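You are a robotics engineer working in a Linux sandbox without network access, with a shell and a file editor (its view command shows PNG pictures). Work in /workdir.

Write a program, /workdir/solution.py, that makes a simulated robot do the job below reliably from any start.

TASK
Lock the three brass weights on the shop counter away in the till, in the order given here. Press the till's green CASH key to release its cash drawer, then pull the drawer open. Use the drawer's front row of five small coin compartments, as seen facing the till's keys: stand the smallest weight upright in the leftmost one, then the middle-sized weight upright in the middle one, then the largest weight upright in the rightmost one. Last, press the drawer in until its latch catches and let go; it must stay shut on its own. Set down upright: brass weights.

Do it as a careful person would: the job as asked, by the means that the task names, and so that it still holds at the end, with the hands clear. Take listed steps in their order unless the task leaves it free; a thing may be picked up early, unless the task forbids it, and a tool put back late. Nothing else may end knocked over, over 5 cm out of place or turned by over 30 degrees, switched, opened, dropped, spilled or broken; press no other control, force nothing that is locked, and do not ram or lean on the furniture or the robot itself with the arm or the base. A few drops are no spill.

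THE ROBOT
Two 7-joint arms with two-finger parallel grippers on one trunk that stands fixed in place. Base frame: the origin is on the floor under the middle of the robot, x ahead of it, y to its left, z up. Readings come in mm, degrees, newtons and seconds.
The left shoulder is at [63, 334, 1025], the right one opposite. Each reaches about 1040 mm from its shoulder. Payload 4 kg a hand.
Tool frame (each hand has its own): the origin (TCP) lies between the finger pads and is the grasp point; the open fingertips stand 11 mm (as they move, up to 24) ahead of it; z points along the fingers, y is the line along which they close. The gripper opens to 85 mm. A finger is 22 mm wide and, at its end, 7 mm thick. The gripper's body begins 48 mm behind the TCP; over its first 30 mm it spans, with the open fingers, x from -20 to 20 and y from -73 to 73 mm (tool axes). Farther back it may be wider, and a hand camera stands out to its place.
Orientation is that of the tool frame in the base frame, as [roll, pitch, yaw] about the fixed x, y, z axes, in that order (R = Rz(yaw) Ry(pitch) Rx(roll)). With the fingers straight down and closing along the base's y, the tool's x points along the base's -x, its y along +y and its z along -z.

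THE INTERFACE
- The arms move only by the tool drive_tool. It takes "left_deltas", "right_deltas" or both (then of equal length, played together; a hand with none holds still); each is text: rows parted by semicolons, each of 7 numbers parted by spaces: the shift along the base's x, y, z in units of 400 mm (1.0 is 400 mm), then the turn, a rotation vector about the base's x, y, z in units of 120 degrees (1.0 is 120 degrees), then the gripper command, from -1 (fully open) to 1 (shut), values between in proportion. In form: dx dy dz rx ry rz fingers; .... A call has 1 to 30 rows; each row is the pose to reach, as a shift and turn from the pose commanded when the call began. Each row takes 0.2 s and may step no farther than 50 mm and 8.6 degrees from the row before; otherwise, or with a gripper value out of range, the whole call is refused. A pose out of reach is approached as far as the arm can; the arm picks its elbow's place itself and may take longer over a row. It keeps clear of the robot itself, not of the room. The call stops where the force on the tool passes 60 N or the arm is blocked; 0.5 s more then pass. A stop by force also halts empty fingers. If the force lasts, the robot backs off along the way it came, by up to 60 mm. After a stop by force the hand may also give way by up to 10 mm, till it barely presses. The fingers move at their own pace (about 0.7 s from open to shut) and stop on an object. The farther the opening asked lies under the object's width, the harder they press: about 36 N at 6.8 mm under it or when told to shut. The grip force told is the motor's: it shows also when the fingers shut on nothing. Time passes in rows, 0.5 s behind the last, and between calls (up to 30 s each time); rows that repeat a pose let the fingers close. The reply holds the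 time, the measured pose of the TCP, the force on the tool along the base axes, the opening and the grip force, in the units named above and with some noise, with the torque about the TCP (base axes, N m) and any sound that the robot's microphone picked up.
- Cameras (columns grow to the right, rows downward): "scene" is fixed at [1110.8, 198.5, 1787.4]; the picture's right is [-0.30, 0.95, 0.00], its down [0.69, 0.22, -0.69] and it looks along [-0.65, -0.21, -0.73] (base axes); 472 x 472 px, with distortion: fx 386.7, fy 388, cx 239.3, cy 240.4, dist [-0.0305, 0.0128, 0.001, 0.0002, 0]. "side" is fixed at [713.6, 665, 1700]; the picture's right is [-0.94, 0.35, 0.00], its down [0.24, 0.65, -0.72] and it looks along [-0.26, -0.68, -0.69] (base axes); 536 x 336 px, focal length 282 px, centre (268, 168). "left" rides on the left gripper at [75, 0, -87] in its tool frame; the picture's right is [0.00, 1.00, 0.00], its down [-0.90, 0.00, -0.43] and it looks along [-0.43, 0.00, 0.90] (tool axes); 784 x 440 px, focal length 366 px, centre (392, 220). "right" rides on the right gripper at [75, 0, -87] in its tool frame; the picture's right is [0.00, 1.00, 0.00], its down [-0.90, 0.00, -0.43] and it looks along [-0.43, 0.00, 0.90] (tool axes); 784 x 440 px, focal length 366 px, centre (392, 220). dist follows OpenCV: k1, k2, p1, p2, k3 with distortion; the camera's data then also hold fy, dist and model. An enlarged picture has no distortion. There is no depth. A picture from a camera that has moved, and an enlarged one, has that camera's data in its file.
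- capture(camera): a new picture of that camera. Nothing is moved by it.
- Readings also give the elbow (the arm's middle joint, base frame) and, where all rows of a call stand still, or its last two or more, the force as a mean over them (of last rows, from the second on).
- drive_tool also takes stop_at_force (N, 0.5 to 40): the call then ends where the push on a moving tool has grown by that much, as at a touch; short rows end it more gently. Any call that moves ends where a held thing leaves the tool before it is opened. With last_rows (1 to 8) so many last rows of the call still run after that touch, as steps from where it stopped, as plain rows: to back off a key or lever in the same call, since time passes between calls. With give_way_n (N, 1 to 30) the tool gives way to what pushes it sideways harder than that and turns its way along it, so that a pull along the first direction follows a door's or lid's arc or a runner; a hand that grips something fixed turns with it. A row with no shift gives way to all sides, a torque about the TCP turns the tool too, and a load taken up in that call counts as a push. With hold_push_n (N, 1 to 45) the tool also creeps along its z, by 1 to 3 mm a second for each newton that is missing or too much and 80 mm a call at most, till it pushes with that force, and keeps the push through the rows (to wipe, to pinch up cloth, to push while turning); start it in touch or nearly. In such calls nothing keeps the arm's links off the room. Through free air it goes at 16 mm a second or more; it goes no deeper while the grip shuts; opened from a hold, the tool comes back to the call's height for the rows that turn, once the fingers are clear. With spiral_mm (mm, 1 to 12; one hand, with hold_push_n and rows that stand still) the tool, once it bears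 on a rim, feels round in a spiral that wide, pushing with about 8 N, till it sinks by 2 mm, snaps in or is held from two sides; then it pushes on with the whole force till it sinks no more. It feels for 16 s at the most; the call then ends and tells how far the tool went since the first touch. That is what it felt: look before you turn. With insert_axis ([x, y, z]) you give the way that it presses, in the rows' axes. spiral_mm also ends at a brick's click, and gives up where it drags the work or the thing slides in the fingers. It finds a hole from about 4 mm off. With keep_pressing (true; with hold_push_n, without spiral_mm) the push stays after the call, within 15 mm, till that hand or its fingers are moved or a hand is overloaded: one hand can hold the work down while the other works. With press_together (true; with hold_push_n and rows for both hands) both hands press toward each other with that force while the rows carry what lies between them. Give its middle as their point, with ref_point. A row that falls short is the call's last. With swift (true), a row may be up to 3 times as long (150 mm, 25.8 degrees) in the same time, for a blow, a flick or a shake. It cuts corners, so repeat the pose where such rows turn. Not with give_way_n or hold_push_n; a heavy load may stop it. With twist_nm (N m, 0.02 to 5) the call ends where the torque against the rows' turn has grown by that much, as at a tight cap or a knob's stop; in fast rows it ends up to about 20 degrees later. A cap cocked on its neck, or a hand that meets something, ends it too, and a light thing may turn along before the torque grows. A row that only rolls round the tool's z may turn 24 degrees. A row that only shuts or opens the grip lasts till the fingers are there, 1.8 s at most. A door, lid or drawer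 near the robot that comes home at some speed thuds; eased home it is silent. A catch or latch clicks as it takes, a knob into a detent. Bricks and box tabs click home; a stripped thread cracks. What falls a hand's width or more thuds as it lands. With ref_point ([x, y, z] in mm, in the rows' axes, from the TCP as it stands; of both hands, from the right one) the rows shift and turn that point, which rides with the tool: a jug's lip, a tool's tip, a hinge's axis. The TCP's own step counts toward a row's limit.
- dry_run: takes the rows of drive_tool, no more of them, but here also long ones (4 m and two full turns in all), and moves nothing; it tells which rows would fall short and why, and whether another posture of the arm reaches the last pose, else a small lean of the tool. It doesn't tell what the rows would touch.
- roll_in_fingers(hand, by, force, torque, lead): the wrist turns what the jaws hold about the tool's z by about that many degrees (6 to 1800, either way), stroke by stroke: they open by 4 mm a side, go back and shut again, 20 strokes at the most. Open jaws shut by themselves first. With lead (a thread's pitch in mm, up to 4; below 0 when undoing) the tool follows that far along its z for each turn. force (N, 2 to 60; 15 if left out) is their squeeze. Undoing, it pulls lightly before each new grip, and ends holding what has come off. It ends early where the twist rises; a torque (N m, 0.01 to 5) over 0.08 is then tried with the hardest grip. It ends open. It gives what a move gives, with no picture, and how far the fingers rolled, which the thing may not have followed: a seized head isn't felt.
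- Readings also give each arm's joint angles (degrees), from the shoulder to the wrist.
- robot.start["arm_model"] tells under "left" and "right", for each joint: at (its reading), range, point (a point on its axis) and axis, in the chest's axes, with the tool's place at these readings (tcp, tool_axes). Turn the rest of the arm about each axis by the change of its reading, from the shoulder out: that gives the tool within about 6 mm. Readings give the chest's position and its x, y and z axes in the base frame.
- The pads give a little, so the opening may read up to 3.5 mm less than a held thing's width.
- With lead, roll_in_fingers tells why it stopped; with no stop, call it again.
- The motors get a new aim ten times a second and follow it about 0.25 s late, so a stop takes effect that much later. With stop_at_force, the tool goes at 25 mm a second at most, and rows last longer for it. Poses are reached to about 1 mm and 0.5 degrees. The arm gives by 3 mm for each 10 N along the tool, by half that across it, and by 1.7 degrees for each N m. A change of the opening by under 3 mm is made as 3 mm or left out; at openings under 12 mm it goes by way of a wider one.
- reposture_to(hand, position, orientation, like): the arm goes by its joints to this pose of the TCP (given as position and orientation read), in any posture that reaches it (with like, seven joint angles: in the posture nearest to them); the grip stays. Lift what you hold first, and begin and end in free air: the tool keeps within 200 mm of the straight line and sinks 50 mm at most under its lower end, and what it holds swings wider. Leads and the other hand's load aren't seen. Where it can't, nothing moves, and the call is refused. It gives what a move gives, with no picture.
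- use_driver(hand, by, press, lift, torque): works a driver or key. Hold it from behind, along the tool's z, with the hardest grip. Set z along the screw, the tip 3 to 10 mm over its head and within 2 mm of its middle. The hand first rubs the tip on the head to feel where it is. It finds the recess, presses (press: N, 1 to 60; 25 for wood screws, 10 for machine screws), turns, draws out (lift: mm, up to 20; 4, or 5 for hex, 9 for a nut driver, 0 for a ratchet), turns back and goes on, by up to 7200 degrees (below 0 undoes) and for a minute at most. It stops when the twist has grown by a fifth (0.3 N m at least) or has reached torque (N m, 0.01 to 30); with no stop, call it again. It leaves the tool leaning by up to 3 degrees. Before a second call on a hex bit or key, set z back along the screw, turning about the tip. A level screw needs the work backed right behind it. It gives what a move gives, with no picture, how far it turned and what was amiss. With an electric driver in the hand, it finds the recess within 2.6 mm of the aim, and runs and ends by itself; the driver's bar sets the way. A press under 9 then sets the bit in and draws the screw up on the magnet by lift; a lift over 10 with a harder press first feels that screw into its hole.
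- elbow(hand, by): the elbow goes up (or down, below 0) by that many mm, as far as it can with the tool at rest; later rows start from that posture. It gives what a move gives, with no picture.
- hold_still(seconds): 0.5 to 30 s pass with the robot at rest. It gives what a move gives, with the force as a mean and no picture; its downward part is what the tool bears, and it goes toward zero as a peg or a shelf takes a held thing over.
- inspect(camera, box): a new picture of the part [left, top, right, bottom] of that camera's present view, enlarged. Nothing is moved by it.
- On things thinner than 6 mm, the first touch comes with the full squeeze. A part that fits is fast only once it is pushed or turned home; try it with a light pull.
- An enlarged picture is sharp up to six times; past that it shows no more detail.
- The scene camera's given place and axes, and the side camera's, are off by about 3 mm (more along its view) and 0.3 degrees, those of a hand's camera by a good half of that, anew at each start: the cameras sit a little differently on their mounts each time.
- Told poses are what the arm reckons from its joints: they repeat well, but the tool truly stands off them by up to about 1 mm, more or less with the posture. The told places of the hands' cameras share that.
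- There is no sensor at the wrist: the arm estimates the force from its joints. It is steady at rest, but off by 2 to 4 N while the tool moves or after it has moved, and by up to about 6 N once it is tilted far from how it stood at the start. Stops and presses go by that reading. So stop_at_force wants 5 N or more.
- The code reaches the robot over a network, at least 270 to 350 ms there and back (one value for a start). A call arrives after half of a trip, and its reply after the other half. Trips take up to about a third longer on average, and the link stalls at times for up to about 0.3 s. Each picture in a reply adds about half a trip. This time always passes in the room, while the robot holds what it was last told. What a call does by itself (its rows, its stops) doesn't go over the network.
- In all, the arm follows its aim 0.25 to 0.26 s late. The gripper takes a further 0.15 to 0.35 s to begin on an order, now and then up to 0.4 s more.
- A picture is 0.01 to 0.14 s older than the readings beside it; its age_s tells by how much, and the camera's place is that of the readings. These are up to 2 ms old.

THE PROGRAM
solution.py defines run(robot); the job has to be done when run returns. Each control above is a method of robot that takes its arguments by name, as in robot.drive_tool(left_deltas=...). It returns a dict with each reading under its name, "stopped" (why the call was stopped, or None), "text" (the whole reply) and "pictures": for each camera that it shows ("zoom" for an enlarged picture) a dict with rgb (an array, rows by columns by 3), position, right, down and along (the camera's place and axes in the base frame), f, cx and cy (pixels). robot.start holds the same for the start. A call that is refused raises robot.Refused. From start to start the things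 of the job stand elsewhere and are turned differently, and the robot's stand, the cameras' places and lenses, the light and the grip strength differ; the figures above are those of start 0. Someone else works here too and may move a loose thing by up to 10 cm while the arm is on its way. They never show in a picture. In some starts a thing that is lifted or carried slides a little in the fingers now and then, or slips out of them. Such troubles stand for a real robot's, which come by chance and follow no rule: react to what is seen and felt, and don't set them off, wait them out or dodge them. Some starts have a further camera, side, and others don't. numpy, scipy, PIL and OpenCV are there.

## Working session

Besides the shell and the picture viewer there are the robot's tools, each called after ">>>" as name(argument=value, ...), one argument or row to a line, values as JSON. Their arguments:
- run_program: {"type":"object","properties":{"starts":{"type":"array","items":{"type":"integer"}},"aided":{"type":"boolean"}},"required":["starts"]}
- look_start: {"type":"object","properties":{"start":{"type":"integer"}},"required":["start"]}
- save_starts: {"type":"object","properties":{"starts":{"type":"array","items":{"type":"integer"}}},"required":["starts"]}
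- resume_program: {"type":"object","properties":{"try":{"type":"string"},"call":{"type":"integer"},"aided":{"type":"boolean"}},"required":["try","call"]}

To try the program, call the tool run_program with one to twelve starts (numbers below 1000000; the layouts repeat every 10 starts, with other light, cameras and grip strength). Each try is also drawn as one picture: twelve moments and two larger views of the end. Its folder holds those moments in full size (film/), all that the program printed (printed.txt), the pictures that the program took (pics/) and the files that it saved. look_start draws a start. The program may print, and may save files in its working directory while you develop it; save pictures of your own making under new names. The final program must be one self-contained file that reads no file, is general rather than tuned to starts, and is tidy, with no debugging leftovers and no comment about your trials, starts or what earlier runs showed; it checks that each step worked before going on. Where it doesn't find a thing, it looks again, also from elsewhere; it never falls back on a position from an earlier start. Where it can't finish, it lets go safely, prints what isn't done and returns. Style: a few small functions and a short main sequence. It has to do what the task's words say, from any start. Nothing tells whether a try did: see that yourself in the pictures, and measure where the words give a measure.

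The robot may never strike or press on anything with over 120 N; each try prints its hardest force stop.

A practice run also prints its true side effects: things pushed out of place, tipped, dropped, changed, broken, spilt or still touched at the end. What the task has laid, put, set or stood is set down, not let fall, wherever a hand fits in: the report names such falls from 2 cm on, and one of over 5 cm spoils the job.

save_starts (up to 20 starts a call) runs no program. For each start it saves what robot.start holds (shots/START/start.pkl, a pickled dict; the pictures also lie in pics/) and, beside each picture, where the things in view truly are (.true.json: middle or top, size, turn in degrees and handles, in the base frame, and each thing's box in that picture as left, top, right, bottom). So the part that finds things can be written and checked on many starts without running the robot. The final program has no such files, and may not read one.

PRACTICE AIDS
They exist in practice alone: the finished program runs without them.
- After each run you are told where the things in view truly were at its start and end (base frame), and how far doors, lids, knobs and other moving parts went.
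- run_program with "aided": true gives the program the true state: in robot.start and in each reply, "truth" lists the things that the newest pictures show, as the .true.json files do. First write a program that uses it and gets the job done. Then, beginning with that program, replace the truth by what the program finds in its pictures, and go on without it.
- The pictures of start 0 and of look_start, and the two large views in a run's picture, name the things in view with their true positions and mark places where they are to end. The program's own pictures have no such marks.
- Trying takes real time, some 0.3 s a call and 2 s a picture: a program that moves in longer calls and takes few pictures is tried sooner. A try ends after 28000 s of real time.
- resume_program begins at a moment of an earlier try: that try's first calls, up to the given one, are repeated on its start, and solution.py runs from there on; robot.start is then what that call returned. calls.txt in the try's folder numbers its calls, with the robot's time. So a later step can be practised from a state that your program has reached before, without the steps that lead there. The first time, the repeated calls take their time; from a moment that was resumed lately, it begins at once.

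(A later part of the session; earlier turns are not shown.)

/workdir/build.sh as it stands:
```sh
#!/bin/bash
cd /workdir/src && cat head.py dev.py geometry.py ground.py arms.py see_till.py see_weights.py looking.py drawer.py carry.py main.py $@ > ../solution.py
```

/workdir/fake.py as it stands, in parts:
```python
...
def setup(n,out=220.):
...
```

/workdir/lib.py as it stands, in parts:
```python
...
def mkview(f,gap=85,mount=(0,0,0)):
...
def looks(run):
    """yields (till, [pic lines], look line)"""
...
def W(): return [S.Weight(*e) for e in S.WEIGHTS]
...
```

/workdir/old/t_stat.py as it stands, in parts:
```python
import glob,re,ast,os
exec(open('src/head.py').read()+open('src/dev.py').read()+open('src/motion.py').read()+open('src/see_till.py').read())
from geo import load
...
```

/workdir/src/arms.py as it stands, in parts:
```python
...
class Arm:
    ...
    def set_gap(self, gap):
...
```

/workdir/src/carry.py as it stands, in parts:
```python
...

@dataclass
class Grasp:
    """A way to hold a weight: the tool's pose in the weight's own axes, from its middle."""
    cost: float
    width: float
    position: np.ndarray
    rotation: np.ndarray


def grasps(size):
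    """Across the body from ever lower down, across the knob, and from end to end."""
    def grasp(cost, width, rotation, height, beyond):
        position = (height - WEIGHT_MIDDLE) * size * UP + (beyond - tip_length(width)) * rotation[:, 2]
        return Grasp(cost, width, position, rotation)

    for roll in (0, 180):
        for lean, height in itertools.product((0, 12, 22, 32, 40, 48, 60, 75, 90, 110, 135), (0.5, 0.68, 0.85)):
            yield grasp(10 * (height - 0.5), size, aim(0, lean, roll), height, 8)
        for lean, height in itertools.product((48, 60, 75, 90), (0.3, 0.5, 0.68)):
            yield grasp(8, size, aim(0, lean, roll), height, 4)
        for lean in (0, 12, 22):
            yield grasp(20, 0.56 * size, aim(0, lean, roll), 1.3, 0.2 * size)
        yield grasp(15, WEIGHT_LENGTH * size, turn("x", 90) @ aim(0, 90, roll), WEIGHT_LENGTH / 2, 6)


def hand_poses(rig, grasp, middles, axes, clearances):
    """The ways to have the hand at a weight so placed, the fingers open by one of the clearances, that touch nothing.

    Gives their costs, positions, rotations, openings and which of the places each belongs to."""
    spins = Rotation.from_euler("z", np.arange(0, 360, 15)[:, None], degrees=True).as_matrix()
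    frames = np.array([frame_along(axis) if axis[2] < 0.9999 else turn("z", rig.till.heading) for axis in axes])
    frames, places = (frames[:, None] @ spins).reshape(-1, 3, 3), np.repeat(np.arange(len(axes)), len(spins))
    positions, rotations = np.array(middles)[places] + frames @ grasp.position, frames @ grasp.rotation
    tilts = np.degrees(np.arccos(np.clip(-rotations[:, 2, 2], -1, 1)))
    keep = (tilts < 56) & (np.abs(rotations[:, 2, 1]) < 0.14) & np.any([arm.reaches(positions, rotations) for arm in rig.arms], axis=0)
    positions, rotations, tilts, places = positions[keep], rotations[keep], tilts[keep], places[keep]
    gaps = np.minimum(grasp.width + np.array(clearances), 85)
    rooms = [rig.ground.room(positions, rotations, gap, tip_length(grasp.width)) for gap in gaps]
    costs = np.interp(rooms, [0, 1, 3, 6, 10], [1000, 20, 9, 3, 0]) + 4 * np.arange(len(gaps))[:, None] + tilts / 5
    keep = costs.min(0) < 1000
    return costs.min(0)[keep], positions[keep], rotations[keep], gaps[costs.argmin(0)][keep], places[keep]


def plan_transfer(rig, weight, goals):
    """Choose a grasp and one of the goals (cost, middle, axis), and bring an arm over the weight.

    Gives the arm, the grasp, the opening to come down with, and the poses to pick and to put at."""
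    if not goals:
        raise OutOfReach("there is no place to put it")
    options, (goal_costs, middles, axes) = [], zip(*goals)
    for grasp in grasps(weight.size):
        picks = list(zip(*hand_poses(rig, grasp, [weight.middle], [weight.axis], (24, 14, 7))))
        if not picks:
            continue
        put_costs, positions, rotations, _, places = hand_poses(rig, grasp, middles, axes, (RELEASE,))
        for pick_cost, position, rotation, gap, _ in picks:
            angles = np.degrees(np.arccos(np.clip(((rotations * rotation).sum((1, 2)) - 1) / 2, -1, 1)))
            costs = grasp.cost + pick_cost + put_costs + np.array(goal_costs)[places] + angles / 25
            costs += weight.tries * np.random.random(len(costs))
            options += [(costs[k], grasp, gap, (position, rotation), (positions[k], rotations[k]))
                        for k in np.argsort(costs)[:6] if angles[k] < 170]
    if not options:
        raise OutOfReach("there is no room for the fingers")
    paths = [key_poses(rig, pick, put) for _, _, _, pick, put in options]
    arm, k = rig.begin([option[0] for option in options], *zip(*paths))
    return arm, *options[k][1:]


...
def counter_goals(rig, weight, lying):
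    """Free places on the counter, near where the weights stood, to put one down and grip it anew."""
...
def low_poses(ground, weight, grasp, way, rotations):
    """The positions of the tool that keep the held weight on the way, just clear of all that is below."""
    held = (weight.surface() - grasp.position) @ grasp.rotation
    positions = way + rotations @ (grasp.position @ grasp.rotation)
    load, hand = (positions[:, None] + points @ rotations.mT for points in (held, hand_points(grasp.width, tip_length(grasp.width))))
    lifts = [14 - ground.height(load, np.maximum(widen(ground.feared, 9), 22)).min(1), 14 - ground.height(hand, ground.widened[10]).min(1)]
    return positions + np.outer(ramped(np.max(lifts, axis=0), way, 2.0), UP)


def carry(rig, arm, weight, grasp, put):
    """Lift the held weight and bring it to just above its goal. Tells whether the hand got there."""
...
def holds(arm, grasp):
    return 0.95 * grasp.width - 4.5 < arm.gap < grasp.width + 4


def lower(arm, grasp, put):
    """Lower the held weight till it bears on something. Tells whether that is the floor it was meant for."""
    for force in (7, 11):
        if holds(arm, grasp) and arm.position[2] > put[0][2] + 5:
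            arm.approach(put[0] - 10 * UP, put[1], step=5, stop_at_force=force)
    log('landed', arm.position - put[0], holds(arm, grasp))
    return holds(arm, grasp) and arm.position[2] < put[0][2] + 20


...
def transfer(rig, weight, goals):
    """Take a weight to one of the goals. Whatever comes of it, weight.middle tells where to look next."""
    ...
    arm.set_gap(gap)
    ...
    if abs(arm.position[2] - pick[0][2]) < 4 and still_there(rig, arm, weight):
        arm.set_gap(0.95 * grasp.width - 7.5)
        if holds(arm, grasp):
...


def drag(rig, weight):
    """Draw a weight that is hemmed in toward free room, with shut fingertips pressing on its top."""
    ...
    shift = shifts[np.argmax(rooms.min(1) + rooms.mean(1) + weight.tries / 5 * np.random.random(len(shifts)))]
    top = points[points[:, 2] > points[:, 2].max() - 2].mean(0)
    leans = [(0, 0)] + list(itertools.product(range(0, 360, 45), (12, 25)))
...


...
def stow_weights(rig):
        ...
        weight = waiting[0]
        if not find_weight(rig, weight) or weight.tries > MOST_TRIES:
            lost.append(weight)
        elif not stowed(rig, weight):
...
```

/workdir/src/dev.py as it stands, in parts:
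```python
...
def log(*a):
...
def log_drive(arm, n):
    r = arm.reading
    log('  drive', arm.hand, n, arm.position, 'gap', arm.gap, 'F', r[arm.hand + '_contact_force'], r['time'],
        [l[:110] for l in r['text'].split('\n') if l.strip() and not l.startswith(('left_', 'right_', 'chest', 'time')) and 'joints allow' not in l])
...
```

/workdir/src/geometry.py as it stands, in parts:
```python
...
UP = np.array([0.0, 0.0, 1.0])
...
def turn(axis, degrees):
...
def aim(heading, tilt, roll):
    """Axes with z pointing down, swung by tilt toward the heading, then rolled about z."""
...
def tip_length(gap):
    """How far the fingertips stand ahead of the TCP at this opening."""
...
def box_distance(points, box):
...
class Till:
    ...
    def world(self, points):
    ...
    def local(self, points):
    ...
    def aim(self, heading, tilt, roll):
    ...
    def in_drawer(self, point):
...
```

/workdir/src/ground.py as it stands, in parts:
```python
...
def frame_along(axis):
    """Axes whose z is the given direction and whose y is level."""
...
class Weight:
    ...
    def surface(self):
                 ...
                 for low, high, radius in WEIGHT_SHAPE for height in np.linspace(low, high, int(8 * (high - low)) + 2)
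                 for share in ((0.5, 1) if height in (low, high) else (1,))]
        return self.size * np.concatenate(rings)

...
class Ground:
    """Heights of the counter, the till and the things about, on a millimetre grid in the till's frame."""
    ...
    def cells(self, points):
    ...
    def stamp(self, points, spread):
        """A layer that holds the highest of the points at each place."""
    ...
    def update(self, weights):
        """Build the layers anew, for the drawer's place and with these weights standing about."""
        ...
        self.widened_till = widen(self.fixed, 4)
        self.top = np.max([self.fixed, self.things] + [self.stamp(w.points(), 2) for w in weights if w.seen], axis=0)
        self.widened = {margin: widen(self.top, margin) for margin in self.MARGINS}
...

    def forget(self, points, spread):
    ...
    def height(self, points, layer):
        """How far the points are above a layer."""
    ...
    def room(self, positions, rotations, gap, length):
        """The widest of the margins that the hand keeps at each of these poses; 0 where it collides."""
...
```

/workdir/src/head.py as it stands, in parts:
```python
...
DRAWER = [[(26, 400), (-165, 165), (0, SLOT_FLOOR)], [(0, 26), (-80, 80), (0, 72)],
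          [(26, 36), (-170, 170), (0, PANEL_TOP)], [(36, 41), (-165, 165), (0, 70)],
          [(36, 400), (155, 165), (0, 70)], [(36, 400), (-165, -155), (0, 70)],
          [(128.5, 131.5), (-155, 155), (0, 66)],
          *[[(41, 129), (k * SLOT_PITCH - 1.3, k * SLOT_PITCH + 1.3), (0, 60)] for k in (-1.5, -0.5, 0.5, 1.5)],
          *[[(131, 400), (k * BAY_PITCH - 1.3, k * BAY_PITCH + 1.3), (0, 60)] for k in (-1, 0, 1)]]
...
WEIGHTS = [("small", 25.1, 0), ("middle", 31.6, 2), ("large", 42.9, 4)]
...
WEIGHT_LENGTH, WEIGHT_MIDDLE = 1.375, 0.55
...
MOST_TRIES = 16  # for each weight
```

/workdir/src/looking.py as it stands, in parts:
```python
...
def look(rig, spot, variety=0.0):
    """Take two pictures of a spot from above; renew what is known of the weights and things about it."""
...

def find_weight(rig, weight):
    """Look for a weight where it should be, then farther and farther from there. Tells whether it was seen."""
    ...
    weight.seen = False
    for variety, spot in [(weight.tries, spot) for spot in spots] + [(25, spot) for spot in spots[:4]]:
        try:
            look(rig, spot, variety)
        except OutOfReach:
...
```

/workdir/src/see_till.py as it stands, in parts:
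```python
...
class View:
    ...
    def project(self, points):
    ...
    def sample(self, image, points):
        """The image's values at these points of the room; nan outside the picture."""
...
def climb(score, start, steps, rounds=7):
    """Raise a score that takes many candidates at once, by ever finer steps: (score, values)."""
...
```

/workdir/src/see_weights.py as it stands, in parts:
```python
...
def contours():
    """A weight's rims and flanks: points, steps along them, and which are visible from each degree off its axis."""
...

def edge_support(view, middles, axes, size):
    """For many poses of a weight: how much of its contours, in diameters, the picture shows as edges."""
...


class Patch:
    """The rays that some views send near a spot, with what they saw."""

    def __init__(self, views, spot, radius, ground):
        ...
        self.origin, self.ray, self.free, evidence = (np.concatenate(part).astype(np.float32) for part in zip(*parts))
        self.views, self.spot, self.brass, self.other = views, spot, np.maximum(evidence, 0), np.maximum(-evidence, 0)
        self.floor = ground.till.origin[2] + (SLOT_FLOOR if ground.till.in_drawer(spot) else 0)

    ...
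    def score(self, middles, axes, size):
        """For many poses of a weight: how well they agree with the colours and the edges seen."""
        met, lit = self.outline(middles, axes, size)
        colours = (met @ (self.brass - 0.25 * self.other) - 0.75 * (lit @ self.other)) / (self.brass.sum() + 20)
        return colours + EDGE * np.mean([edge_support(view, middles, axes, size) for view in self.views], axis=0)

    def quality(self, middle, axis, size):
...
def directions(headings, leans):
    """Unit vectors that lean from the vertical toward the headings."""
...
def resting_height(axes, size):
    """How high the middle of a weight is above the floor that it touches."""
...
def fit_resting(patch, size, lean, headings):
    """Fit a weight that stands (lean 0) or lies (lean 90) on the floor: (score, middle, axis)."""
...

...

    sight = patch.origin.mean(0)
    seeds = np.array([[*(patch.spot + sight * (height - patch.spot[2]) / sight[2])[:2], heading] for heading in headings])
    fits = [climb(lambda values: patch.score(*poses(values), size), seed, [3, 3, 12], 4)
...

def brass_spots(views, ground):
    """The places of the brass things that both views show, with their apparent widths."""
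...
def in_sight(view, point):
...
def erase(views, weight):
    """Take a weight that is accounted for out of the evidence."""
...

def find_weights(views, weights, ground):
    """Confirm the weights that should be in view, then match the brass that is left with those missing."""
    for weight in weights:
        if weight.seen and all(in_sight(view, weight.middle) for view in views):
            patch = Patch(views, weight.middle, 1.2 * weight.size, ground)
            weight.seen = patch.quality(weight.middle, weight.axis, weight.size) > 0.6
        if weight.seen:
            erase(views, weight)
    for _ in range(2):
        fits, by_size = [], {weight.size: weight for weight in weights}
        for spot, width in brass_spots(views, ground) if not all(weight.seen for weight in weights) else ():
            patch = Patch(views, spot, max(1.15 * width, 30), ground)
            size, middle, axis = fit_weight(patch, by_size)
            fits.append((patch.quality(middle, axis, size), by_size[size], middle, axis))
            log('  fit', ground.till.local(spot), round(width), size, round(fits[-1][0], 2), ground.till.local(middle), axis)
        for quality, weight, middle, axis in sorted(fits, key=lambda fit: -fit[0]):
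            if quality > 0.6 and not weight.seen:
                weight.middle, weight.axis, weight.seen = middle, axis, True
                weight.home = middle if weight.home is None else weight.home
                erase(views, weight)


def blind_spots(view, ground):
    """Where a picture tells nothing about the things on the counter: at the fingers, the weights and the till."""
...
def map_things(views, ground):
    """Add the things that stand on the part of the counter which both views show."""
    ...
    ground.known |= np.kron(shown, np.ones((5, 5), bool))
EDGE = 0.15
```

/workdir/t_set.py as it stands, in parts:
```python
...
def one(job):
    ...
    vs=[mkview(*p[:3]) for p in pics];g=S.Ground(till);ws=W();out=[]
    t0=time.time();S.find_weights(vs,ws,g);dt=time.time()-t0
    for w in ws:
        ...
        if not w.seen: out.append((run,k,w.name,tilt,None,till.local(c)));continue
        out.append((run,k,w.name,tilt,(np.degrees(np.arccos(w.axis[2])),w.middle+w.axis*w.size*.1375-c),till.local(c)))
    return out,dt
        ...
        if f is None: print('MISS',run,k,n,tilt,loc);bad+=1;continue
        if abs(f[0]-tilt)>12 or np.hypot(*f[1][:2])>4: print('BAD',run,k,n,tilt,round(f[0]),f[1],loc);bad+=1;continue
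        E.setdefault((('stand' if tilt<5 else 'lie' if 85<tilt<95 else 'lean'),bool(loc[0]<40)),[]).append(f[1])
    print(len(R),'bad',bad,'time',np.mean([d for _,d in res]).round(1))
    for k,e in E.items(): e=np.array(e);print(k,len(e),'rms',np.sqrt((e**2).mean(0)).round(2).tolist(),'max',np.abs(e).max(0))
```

View /workdir/my/a.png

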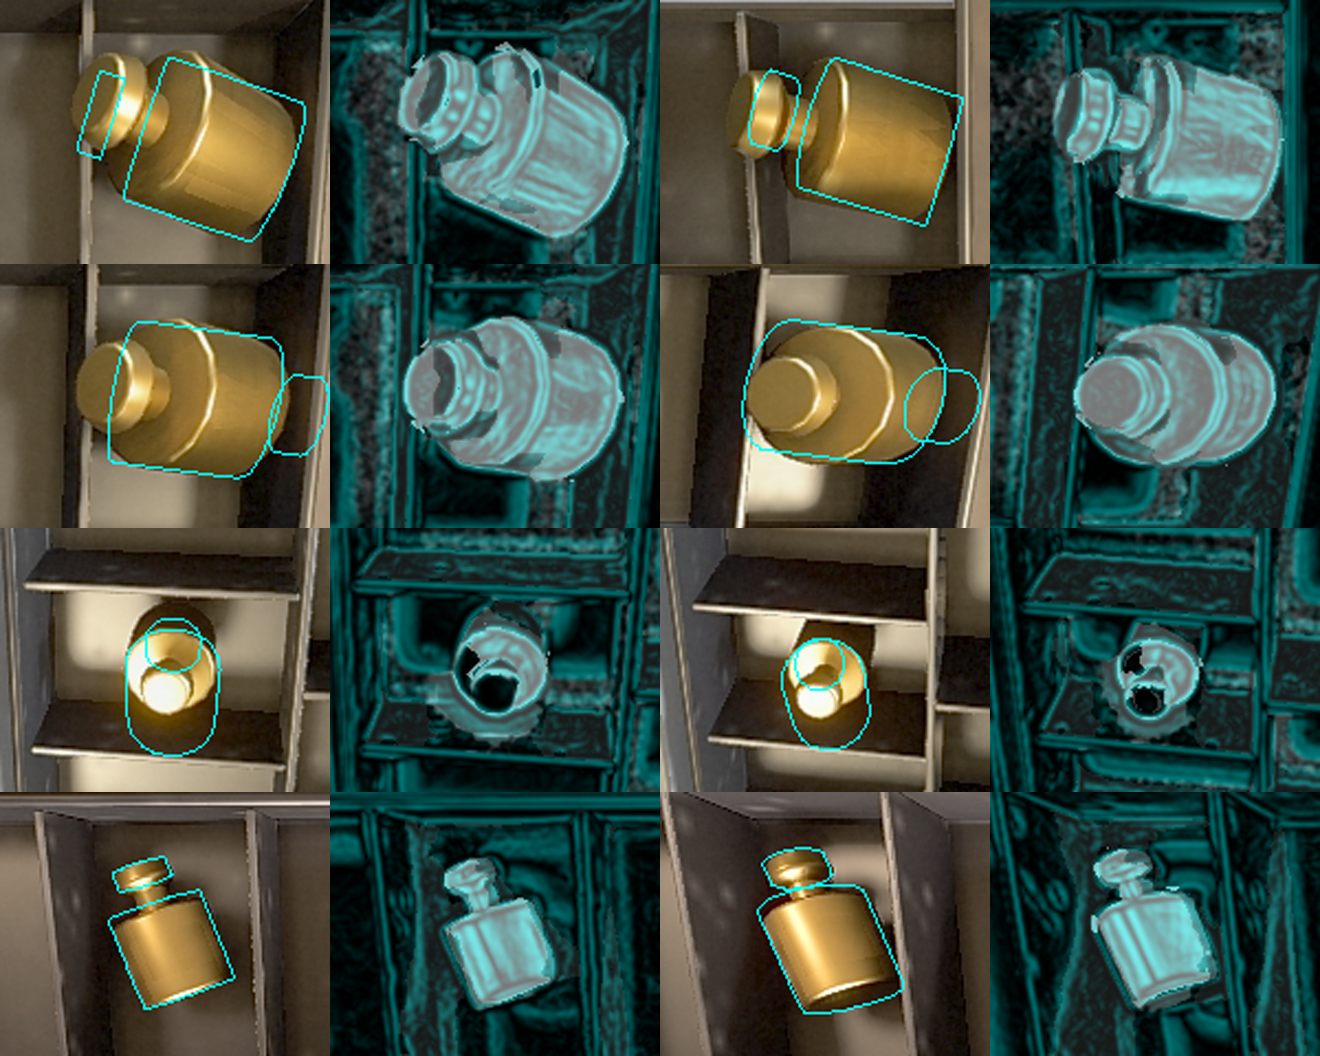

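```bash
cd /workdir && python3 - <<'EOF'
def sub(f, a, b, n=1):
    s=open(f).read()
    assert s.count(a)>=1, (f,a)
    open(f,'w').write(s.replace(a,b) if n==0 else s.replace(a,b,n))
f='src/see_weights.py'
s=open(f).read()
i=s.index("def edge_support");j=s.index("class Patch")
s=s[:i]+'''def frames_facing(point, middles, axes):
    """For many poses of a weight, its axes as rows, with x on the side toward a point."""
    sides = np.cross(axes, point - middles) + 1e-6
    sides /= np.linalg.norm(sides, axis=1, keepdims=True)
    return np.stack([np.cross(sides, axes), sides, axes], 1)


def edge_support(view, middles, axes, size):
    """For many poses of a weight: how much of its contours, in diameters, the picture shows as edges."""
    points, steps, visible = contours()
    frames, sights = size * frames_facing(view.position, middles, axes), view.position - middles
    distances = np.linalg.norm(sights, axis=1, keepdims=True)
    places = middles[:, None] + points @ frames
    along = (view.project(places + steps @ frames) - view.project(places)) @ [1, 1j] + 1e-9
    support = np.nan_to_num((view.sample(view.edges, places) * np.conj(along) / along).real)
    shown = visible[np.degrees(np.arccos(np.clip((axes * sights / distances).sum(1), -1, 1))).round().astype(int)]
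    return ((support - 0.15) * shown * np.abs(along) * distances / view.focus[0] / size).sum(1)


'''+s[j:]
s=s.replace("        self.views, self.spot, self.brass, self.other = views, spot, np.maximum(evidence, 0), np.maximum(-evidence, 0)\n",
"        self.views, self.spot, self.ground = views, spot, ground\n        self.brass, self.other = np.maximum(evidence, 0), np.maximum(-evidence, 0)\n")
s=s.replace('''with the colours and the edges seen."""''','''with the colours, the edges and the till's walls."""''')
s=s.replace('''        return colours + EDGE * np.mean([edge_support(view, middles, axes, size) for view in self.views], axis=0)
''','''        edges = np.mean([edge_support(view, middles, axes, size) for view in self.views], axis=0)
        core = middles[:, None] + (size - 11) * contours()[0][::3] @ frames_facing(self.views[0].position, middles, axes)
        return colours + EDGE * edges - (self.ground.height(core, self.ground.widened_till) < 0).mean(1)
''')
i=s.index("    seeds = np.array([[*(patch.spot + sight");j=s.index("def brass_spots")
s=s[:i]+'''    centre, offsets = patch.spot + sight * (height - patch.spot[2]) / sight[2], (-4, 0, 4) if lean else range(-9, 10, 3)
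    seeds = np.array([[centre[0] + x, centre[1] + y, heading] for x in offsets for y in offsets for heading in headings])
    fits = [climb(lambda values: patch.score(*poses(values), size), seed, [2, 2, 8], 4)
            for seed in seeds[np.argsort(-patch.score(*poses(seeds), size))[:3]]]
    score, best = max(fits, key=lambda fit: fit[0])
    return score, *(part[0] for part in poses(best[None]))


def fit_freely(patch, size, axis):
    """Fit a weight that may lean on something: (score, middle, axis)."""
    def poses(values):
        axes = np.c_[values[:, 3:], np.ones(len(values))] @ frame_along(axis).T
        axes /= np.linalg.norm(axes, axis=1, keepdims=True)
        middles = patch.spot + values[:, :3]
        return np.c_[middles[:, :2], np.maximum(middles[:, 2], patch.floor + resting_height(axes, size))], axes

    score, best = climb(lambda values: patch.score(*poses(values), size), np.zeros(5), [3, 3, 8, 0.3, 0.3], 4)
    return score, *(part[0] for part in poses(best[None]))


def fit_weight(patch, sizes):
    """The size and pose that explain a patch best, plain standing and lying preferred: (score, middle, axis, size)."""
    best = max([(*fit_resting(patch, size, lean, headings), size) for size in sizes
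                for lean, headings in ((0, [0]), (90, range(0, 360, 20)))], key=lambda fit: fit[0])
    if best[0] < SURE or best[2][2] < 0.5:
        axes = np.concatenate([directions(np.arange(0, 360, 30), lean) for lean in (30, 60, 90, 120, 150)] + [[UP, -UP]])
        spots = np.tile(patch.spot, (len(axes), 1))
        free = max([(*fit_freely(patch, size, axis), size) for size in sizes
                    for axis in axes[np.argsort(-patch.score(spots, axes, size))[:6]]], key=lambda fit: fit[0])
        patch.dbg = (best[0], free[0])
        best = free if free[0] > best[0] + MARGIN else best
    return best


'''+s[j:]
s=s.replace("            size, middle, axis = fit_weight(patch, by_size)\n","            score, middle, axis, size = fit_weight(patch, by_size)\n")
s=s.replace("round(fits[-1][0], 2), ground.till.local(middle), axis)","round(fits[-1][0], 2), round(score, 2), ground.till.local(middle), axis, getattr(patch, 'dbg', None))")
s+="SURE = 1.2\nMARGIN = 0.1\n"
open(f,'w').write(s)
sub('t_set.py',"    t0=time.time();","    fl=[];S.log=lambda *a:fl.append(a)\n    t0=time.time();")
sub('t_set.py',"w.middle+w.axis*w.size*.1375-c),till.local(c)))","w.middle+w.axis*w.size*.1375-c,[(a[4],a[5],np.round(a[8] or 0,2).tolist()) for a in fl if np.allclose(a[6],till.local(w.middle))][0]),till.local(c)))")
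sub('t_set.py',"round(f[0]),f[1],loc)","round(f[0]),f[1],loc,f[2])")
sub('t_set.py',"[]).append(f[1])","[]).append([*f[1],*f[2][:2]])")
sub('t_set.py',"np.sqrt((e**2).mean(0)).round(2).tolist(),'max',np.abs(e).max(0))","np.sqrt((e[:,:3]**2).mean(0)).round(2).tolist(),'max',np.abs(e[:,:3]).max(0),'q',np.percentile(e[:,3],[0,5,50]).round(2).tolist(),'score',np.percentile(e[:,4],[0,5,50]).round(2).tolist())")
EOF
./build.sh; export OMP_NUM_THREADS=1 OPENBLAS_NUM_THREADS=1; time python3 t_set.py 012,011 | tail -20; python3 t_set.py 012,011 EDGE=0.3 SURE=1.5 MARGIN=0.15| tail -20
```

```text
MISS 012_start2 31 middle 0 [-129.7   -0.2   45.1]
MISS 011_start1 4 middle 0 [ -14.   177.7 -855.2]
MISS 011_start1 5 middle 0 [ -14.   177.7 -855.2]
MISS 011_start1 6 middle 0 [ -14.   177.7 -855.2]
MISS 011_start1 7 middle 0 [ -14.   177.7 -855.2]
MISS 011_start1 8 middle 0 [ -14.   177.7 -855.2]
MISS 011_start1 9 middle 0 [ -14.   177.7 -855.2]
MISS 011_start1 11 middle 0 [ -14.   177.7 -855.2]
MISS 011_start1 13 middle 0 [ -14.   177.7 -855.2]
MISS 011_start1 14 middle 0 [ -14.   177.7 -855.2]
MISS 011_start1 15 middle 0 [ -14.   177.7 -855.2]
MISS 011_start1 16 middle 0 [ -14.   177.7 -855.2]
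MISS 011_start1 17 middle 0 [ -14.   177.7 -855.2]
211 bad 13 time 2.7
('stand', False) 59 rms [0.57, 1.29, 1.4] max [1.5 2.8 3.5] q [0.86, 0.89, 0.95] score [0.96, 1.03, 1.16]
('stand', True) 100 rms [0.72, 1.34, 1.03] max [1.6 3.1 3.5] q [0.61, 0.77, 0.91] score [0.78, 1.08, 1.26]
('lean', True) 7 rms [0.36, 1.49, 2.75] max [0.5 3.  4.8] q [0.94, 0.94, 0.95] score [1.12, 1.13, 1.22]
('lie', False) 2 rms [0.38, 1.57, 1.1] max [0.5 1.8 1.1] q [0.91, 0.91, 0.92] score [0.99, 0.99, 1.0]
('lie', True) 30 rms [1.5, 0.91, 1.48] max [2.1 1.6 1.5] q [0.9, 0.9, 0.92] score [1.0, 1.01, 1.02]
BAD 012_start3 3 large 0 7 [-0.8 -4.1  2.6] [104.7 570.5  29.2] (0.93, np.float64(1.43), [1.26, 1.43])
MISS 011_start1 4 middle 0 [ -14.   177.7 -855.2]
MISS 011_start1 5 middle 0 [ -14.   177.7 -855.2]
MISS 011_start1 6 middle 0 [ -14.   177.7 -855.2]
MISS 011_start1 7 middle 0 [ -14.   177.7 -855.2]
MISS 011_start1 8 middle 0 [ -14.   177.7 -855.2]
MISS 011_start1 9 middle 0 [ -14.   177.7 -855.2]
MISS 011_start1 11 middle 0 [ -14.   177.7 -855.2]
MISS 011_start1 13 middle 0 [ -14.   177.7 -855.2]
MISS 011_start1 14 middle 0 [ -14.   177.7 -855.2]
MISS 011_start1 15 middle 0 [ -14.   177.7 -855.2]
MISS 011_start1 16 middle 0 [ -14.   177.7 -855.2]
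MISS 011_start1 17 middle 0 [ -14.   177.7 -855.2]
211 bad 13 time 2.4
('stand', False) 58 rms [0.53, 1.22, 1.49] max [1.5 2.8 3.7] q [0.85, 0.88, 0.94] score [1.08, 1.22, 1.41]
('stand', True) 101 rms [0.73, 1.34, 1.02] max [1.7 3.2 3.5] q [0.6, 0.69, 0.91] score [1.09, 1.32, 1.62]
('lean', True) 7 rms [0.4, 1.71, 3.07] max [0.6 2.8 5.9] q [0.93, 0.93, 0.95] score [1.31, 1.32, 1.49]
('lie', False) 2 rms [0.24, 1.45, 1.1] max [0.3 1.8 1.1] q [0.9, 0.9, 0.9] score [1.07, 1.07, 1.1]
('lie', True) 30 rms [1.5, 0.9, 1.48] max [2.1 1.6 1.5] q [0.9, 0.9, 0.92] score [1.08, 1.11, 1.14]
real	3m8.076s
user	5m59.800s
sys	0m3.999s
```

```bash
cd /workdir && python3 - <<'EOF'
def sub(f, a, b, n=1):
    s=open(f).read()
    assert s.count(a)>=1, (f,a)
    open(f,'w').write(s.replace(a,b) if n==0 else s.replace(a,b,n))
f='src/see_weights.py'
sub(f,"EDGE = 0.15\n","");sub(f,"SURE = 1.2\nMARGIN = 0.1\n","")
sub(f,"EDGE * edges","0.2 * edges");sub(f,"< SURE or","< 1.15 or")
sub(f,"free if free[0] > best[0] + MARGIN else best","free if free[0] > best[0] + 0.12 and free[2][2] < 0.96 else best")
s=open(f).read()
i=s.index("def find_weights");j=s.index("def blind_spots")
s=s[:i]+'''def find_weights(views, weights, ground):
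    """Fit a weight to each brass thing in view; one that is no longer where it was counts as unseen."""
    for weight in weights:
        if weight.seen and all(in_sight(view, weight.middle) for view in views):
            patch = Patch(views, weight.middle, 1.2 * weight.size, ground)
            weight.seen = patch.quality(weight.middle, weight.axis, weight.size) > 0.7
    by_size, found = {weight.size: weight for weight in weights}, []
    for _ in range(2):
        fits = []
        for spot, width in brass_spots(views, ground):
            patch = Patch(views, spot, max(1.15 * width, 30), ground)
            score, middle, axis, size = fit_weight(patch, by_size)
            fits.append((patch.quality(middle, axis, size), score, by_size[size], middle, axis))
            log('  fit', ground.till.local(spot), round(width), size, round(fits[-1][0], 2), round(score, 2), ground.till.local(middle), axis, getattr(patch, 'dbg', None))
        for quality, score, weight, middle, axis in sorted(fits, key=lambda fit: -fit[0]):
            if quality + 0.3 * score > 0.8 and weight not in found:
                weight.middle, weight.axis, weight.seen = middle, axis, True
                weight.home = middle if weight.home is None else weight.home
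                found.append(weight)
                erase(views, weight)


'''+s[j:]
open(f,'w').write(s)
EOF
./build.sh; export OMP_NUM_THREADS=1 OPENBLAS_NUM_THREADS=1
cat > t_replay.py <<'EOF'
from lib import *
import fake
S=fake.S
import lib; 
run,upto,name=sys.argv[1],int(sys.argv[2]),sys.argv[3]
f,rig=fake.setup(int(run.split('start')[1])%20);g=None
for k,(till,pics,l) in enumerate(looks(run)):
    if g is None: g=lib.S.Ground(till);ws=W()
    vs=[mkview(*p[:3]) for p in pics];lib.S.map_things(vs,g);lib.S.find_weights(vs,ws,g)
    for w in ws:
        if w.seen:g.forget(w.points(),8)
    if k==upto:break
rig.till,rig.ground,rig.weights=g.till,g,ws
w=[w for w in ws if w.name==name][0];g.update([o for o in ws if o is not w])
print(g.till.local(w.middle),w.axis@S.turn('z',g.till.heading))
for gr in S.grasps(w.size):
    c=S.hand_poses(rig,gr,[w.middle],[w.axis],(24,14,7))[0]
    if len(c):print(round(gr.width),gr.cost,c)
for ly in (0,1):print([(round(c),g.till.local(m).round().tolist()) for c,m,a in S.counter_goals(rig,w,ly)[::5 if ly else 1]])
m=cv2.applyColorMap(np.clip(g.top*2.55,0,255).astype('u1'),cv2.COLORMAP_JET)[...,::-1].copy();m[(g.top==0)]=110;m[(g.top==0)&~g.known]=60
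m[g.cells(w.points())]=255
Image.fromarray(m[100:700,780:1750][::-1,::-1]).save('my/a.png')
EOF
python3 t_replay.py 012_start8 9 middle
```

```text
[-136.5   -1.7   38.5] [-0.9 -0.3  0. ]
[(19, [130.0, 230.0, 17.0]), (24, [80.0, 210.0, 17.0]), (25, [100.0, 480.0, 17.0]), (30, [150.0, 420.0, 17.0]), (30, [100.0, 530.0, 17.0]), (32, [100.0, 590.0, 17.0])]
[(19, [130.0, 230.0, 15.0]), (24, [80.0, 210.0, 15.0]), (25, [100.0, 480.0, 15.0]), (30, [150.0, 420.0, 15.0]), (30, [100.0, 530.0, 15.0]), (32, [100.0, 590.0, 15.0])]
```

View /workdir/my/a.png

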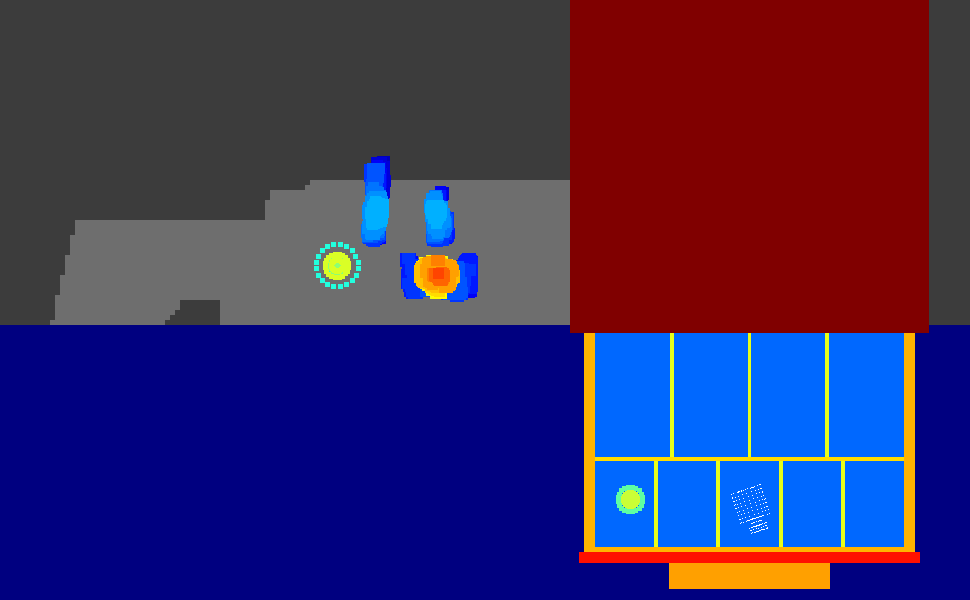

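```bash
cd /workdir && python3 - <<'EOF'
def sub(f, a, b, n=1):
    s=open(f).read()
    assert s.count(a)>=1, (f,a)
    open(f,'w').write(s.replace(a,b) if n==0 else s.replace(a,b,n))
f='src/carry.py'
s=open(f).read()
i=s.index("@dataclass\nclass Grasp");j=s.index("def hand_poses")
s=s[:i]+'''@dataclass
class Grasp:
    """A way to hold a weight: the tool's pose in the weight's own axes, from its middle."""
    cost: float
    width: float
    squeeze: float  # the opening to ask for
    sag: float  # how far the weight may swing down in the fingers
    position: np.ndarray
    rotation: np.ndarray


def grasps(weight):
    """Across the body or the knob from ever lower down, askew, and from end to end."""
    size, surface = weight.size, weight.surface()

    def grasp(cost, narrowest, rotation, height, beyond, sag=0.0):
        centre = (height - WEIGHT_MIDDLE) * size * UP
        x, y, z = ((surface - centre) @ rotation).T
        between = y[(np.abs(x) < 11.5) & (z < beyond)]
        position = centre + rotation @ [0, (between.min() + between.max()) / 2, beyond - tip_length(np.ptp(between))]
        return Grasp(cost, np.ptp(between), 0.95 * narrowest * size - 7.5, sag, position, rotation)

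    for roll in (0, 180):
        for lean, height in itertools.product((0, 12, 22, 32, 40, 48, 60, 75, 90, 110, 135, 160, 180), (0.5, 0.68, 0.85)):
            yield grasp(10 * (height - 0.5), 1, aim(0, lean, roll), height if lean < 120 else 1 - height, 8)
        for lean, height in itertools.product((48, 60, 75, 90, 110), (0.2, 0.35, 0.5, 0.68, 0.8)):
            yield grasp(8 + 20 * abs(height - 0.5), 1, aim(0, lean, roll), height, 4)
        for lean in (0, 12, 22, 45, 68, 90):
            sine, cosine = directions(0, lean)[::2]
            height = max(1.3, 0.955 + (11.5 * sine + 0.2 * size * cosine + 1) / size)
            yield grasp(25 + 15 * sine, 0.55, aim(0, lean, roll), height, 0.2 * size, 0.8 * size * sine)
        for askew in (-75, -60, -45, -30, -15, 15, 30, 45, 60, 75):
            yield grasp(30, 0.95, aim(0, 90, roll + askew), 0.5, 5, 0.3 * size)
        for beyond in (4, 7):
            yield grasp(22 - beyond, WEIGHT_LENGTH, aim(0, 90, roll + 90), WEIGHT_LENGTH / 2, beyond, 0.2 * size)


'''+s[j:]
s=s.replace("grasps(weight.size)","grasps(weight)").replace("(24, 14, 7)","(24, 14, 8, 4)")
s=s.replace("lifts = [14 - ground.height(load,","lifts = [14 + grasp.sag - ground.height(load,")
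s=s.replace("return 0.95 * grasp.width - 4.5 < arm.gap < grasp.width + 4","return grasp.squeeze + 3 < arm.gap < grasp.width + 4")
s=s.replace("arm.set_gap(0.95 * grasp.width - 7.5)","arm.set_gap(grasp.squeeze)")
s=s.replace("arm.position[2] < put[0][2] + 20","arm.position[2] < put[0][2] + 20 + grasp.sag")
i=s.index("def drag");j=s.index("    top = points[points")
s=s[:i]+'''def way_out(rig, weight):
    """The short shift of a weight that leaves the fingers most room."""
    till, ground, points = rig.till, rig.ground, weight.points()
    free = (ground.top >= 0) & (ground.top < till.local(points)[:, 2].min() + 8)
    free = ndimage.distance_transform_edt(free) - ndimage.distance_transform_edt(~free)
    shifts = np.concatenate([far * directions(till.heading + np.arange(0, 360, 30), 90) for far in (5, 9, 14, 20)])
    rooms = free[ground.cells(points + shifts[:, None])].clip(max=25)
    costs = np.full(len(shifts), 80.0)
    for grasp in grasps(weight):
        pick_costs, *_, places = hand_poses(rig, grasp, weight.middle + shifts, [weight.axis] * len(shifts), (8,))
        np.minimum.at(costs, places, grasp.cost + pick_costs)
    costs += 100 * (rooms.min(1) < min(0, free[ground.cells(points)].min())) - rooms.min(1) - rooms.mean(1)
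    return shifts[np.argmin(costs + weight.tries * np.random.random(len(shifts)))]


def drag(rig, weight):
    """Draw a weight that is hemmed in toward free room, with shut fingertips pressing on its top."""
    till, ground, points, shift, options = rig.till, rig.ground, weight.points(), way_out(rig, weight), []
'''+s[j:]
open(f,'w').write(s)
sub('src/ground.py',"self.stamp(w.points(), 2)","self.stamp(w.points(), 3)")
sub('src/ground.py',"((0.5, 1) if height in (low, high) else (1,))","((0.3, 0.65, 1) if height in (low, high) else (1,))")
EOF
./build.sh; export OMP_NUM_THREADS=1 OPENBLAS_NUM_THREADS=1
cat > t_grasp.py <<'EOF'
from fake import *
import multiprocessing as mp,collections
f,rig=setup(0);g=rig.ground;g.update([]);T=rig.till
def best(w):
    b=(999,None)
    for gr in S.grasps(w):
        c=S.hand_poses(rig,gr,[w.middle],[w.axis],(24,14,8,4))[0]
        if len(c) and c.min()+gr.cost<b[0]: b=(c.min()+gr.cost,round(gr.width/w.size,1))
    return b
def one(a):
    seed,wi,zone,lean=a;r=np.random.default_rng(seed);w=S.Weight(*S.WEIGHTS[wi])
    def ok():
        P=T.local(w.points());return all(S.box_distance(P,np.array(b)-[[220],[0],[0]]).min()>-.2 for b in S.DRAWER[1:]) and P[:,0].max()<37 and abs(P[:,1]).max()<155
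    while True:
        w.axis=S.directions(r.uniform(0,360),lean)
        c=[r.uniform(-179,-92),r.choice([-125,0,125,62.5])+r.uniform(-30,30)] if zone=='coin' else [r.uniform(-88,37),r.choice([-39,39,116])+r.uniform(-38,38)]
        w.middle=T.world([*c,23+S.resting_height(w.axis,w.size)])
        P=T.local(w.points())
        if ok() and (P[:,0].max()<-91 or P[:,0].min()>-89) and all(not(P[:,1].min()<d<P[:,1].max()) for d in ((-93.75,-31.25,31.25,93.75) if zone=='coin' else (-77.5,0,77.5))):break
    if seed%2:
        d=S.directions(r.uniform(0,360),90)
        while ok(): w.middle=w.middle+d*.5
        w.middle=w.middle-d*.5
    for n in range(3):
        b=best(w)
        if b[1]: return a,n,b
        w.middle=w.middle+S.way_out(rig,w)
    return a,9,(T.local(w.middle).round().tolist(),w.axis.round(2).tolist())
if __name__=='__main__':
    jobs=[(s,wi,z,l) for l in (90,0) for wi in range(3) for z in ('coin','bay') for s in range(int(sys.argv[1])//(1 if l else 2))]
    with mp.Pool(2) as p: res=p.map(one,jobs,1)
    D=collections.defaultdict(list)
    for a,n,b in res: D[a[1:]].append((n,b))
    for k,v in D.items(): print(k,dict(sorted(collections.Counter(n for n,b in v).items())),dict(collections.Counter(float(b[1]) for n,b in v if n<9)),'cost',np.median([b[0] for n,b in v if n<9]).round(),[b for n,b in v if n==9][:3])
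EOF
time python3 t_grasp.py 20
```

```text
(0, 'coin', 90) {0: 13, 1: 5, 2: 2} {1.0: 10, 1.3: 2, 1.5: 2, 0.6: 1, 1.4: 4, 1.2: 1} cost 35.0 []
(0, 'bay', 90) {0: 18, 1: 2} {1.4: 2, 1.0: 13, 1.3: 2, 1.6: 1, 0.6: 2} cost 32.0 []
(1, 'coin', 90) {0: 11, 1: 9} {1.0: 14, 0.6: 2, 1.5: 2, 1.2: 1, 1.4: 1} cost 32.0 []
(1, 'bay', 90) {0: 19, 1: 1} {1.4: 2, 1.0: 11, 1.3: 2, 1.5: 3, 0.6: 1, 1.6: 1} cost 33.0 []
(2, 'coin', 90) {0: 13, 1: 6, 9: 1} {1.0: 7, 1.1: 1, 1.3: 4, 0.6: 6, 1.4: 1} cost 39.0 [([-137.0, 125.0, 44.0], [0.84, 0.54, 0.0])]
(2, 'bay', 90) {0: 17, 1: 3} {1.0: 16, 1.3: 2, 1.5: 1, 1.4: 1} cost 26.0 []
(0, 'coin', 0) {0: 9, 1: 1} {1.0: 10} cost 20.0 []
(0, 'bay', 0) {0: 9, 1: 1} {1.0: 10} cost 3.0 []
(1, 'coin', 0) {0: 10} {1.0: 8, 0.6: 2} cost 8.0 []
(1, 'bay', 0) {0: 10} {1.0: 10} cost 8.0 []
(2, 'coin', 0) {0: 10} {0.6: 6, 1.0: 4} cost 25.0 []
(2, 'bay', 0) {0: 10} {1.0: 9, 0.6: 1} cost 11.0 []
real	1m8.596s
user	2m13.624s
sys	0m1.476s
```

```bash
cd /workdir && python3 - <<'EOF'
def sub(f, a, b, n=1):
    s=open(f).read()
    assert s.count(a)>=1, (f,a)
    open(f,'w').write(s.replace(a,b) if n==0 else s.replace(a,b,n))
f='src/carry.py'
sub(f,"def lower(arm, grasp, put):","def lower(rig, arm, grasp, put):")
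sub(f,"lower(arm, grasp,","lower(rig, arm, grasp,",0)
sub(f,"put[0][2] + 20 + grasp.sag","put[0][2] + 20 + (0 if rig.till.in_drawer(put[0]) else grasp.sag)")
sub(f,'''        if not find_weight(rig, weight) or weight.tries > MOST_TRIES:
''','''        if find_weight(rig, weight) and weight.set_down and weight.axis[2] < 0.97:
            find_weight(rig, weight, variety=25)
        if not weight.seen or weight.tries > MOST_TRIES:
''')
f='src/looking.py'
sub(f,"def find_weight(rig, weight):","def find_weight(rig, weight, variety=0.0):")
sub(f,'''    for variety, spot in [(weight.tries, spot) for spot in spots] + [(25, spot) for spot in spots[:4]]:
        try:
            look(rig, spot, variety)''','''    for number, spot in enumerate(spots + spots[:4]):
        try:
            look(rig, spot, variety + weight.tries + 25 * (number >= len(spots)))''')
sub('src/dev.py',"'gap', arm.gap, 'F',","'gap', arm.gap, r[arm.hand + '_finger_force'], 'F',")
open('src/drop.py','a').write("MOST_TRIES = 9\n")
EOF
./build.sh drop.py
```

```text
(no output)
```

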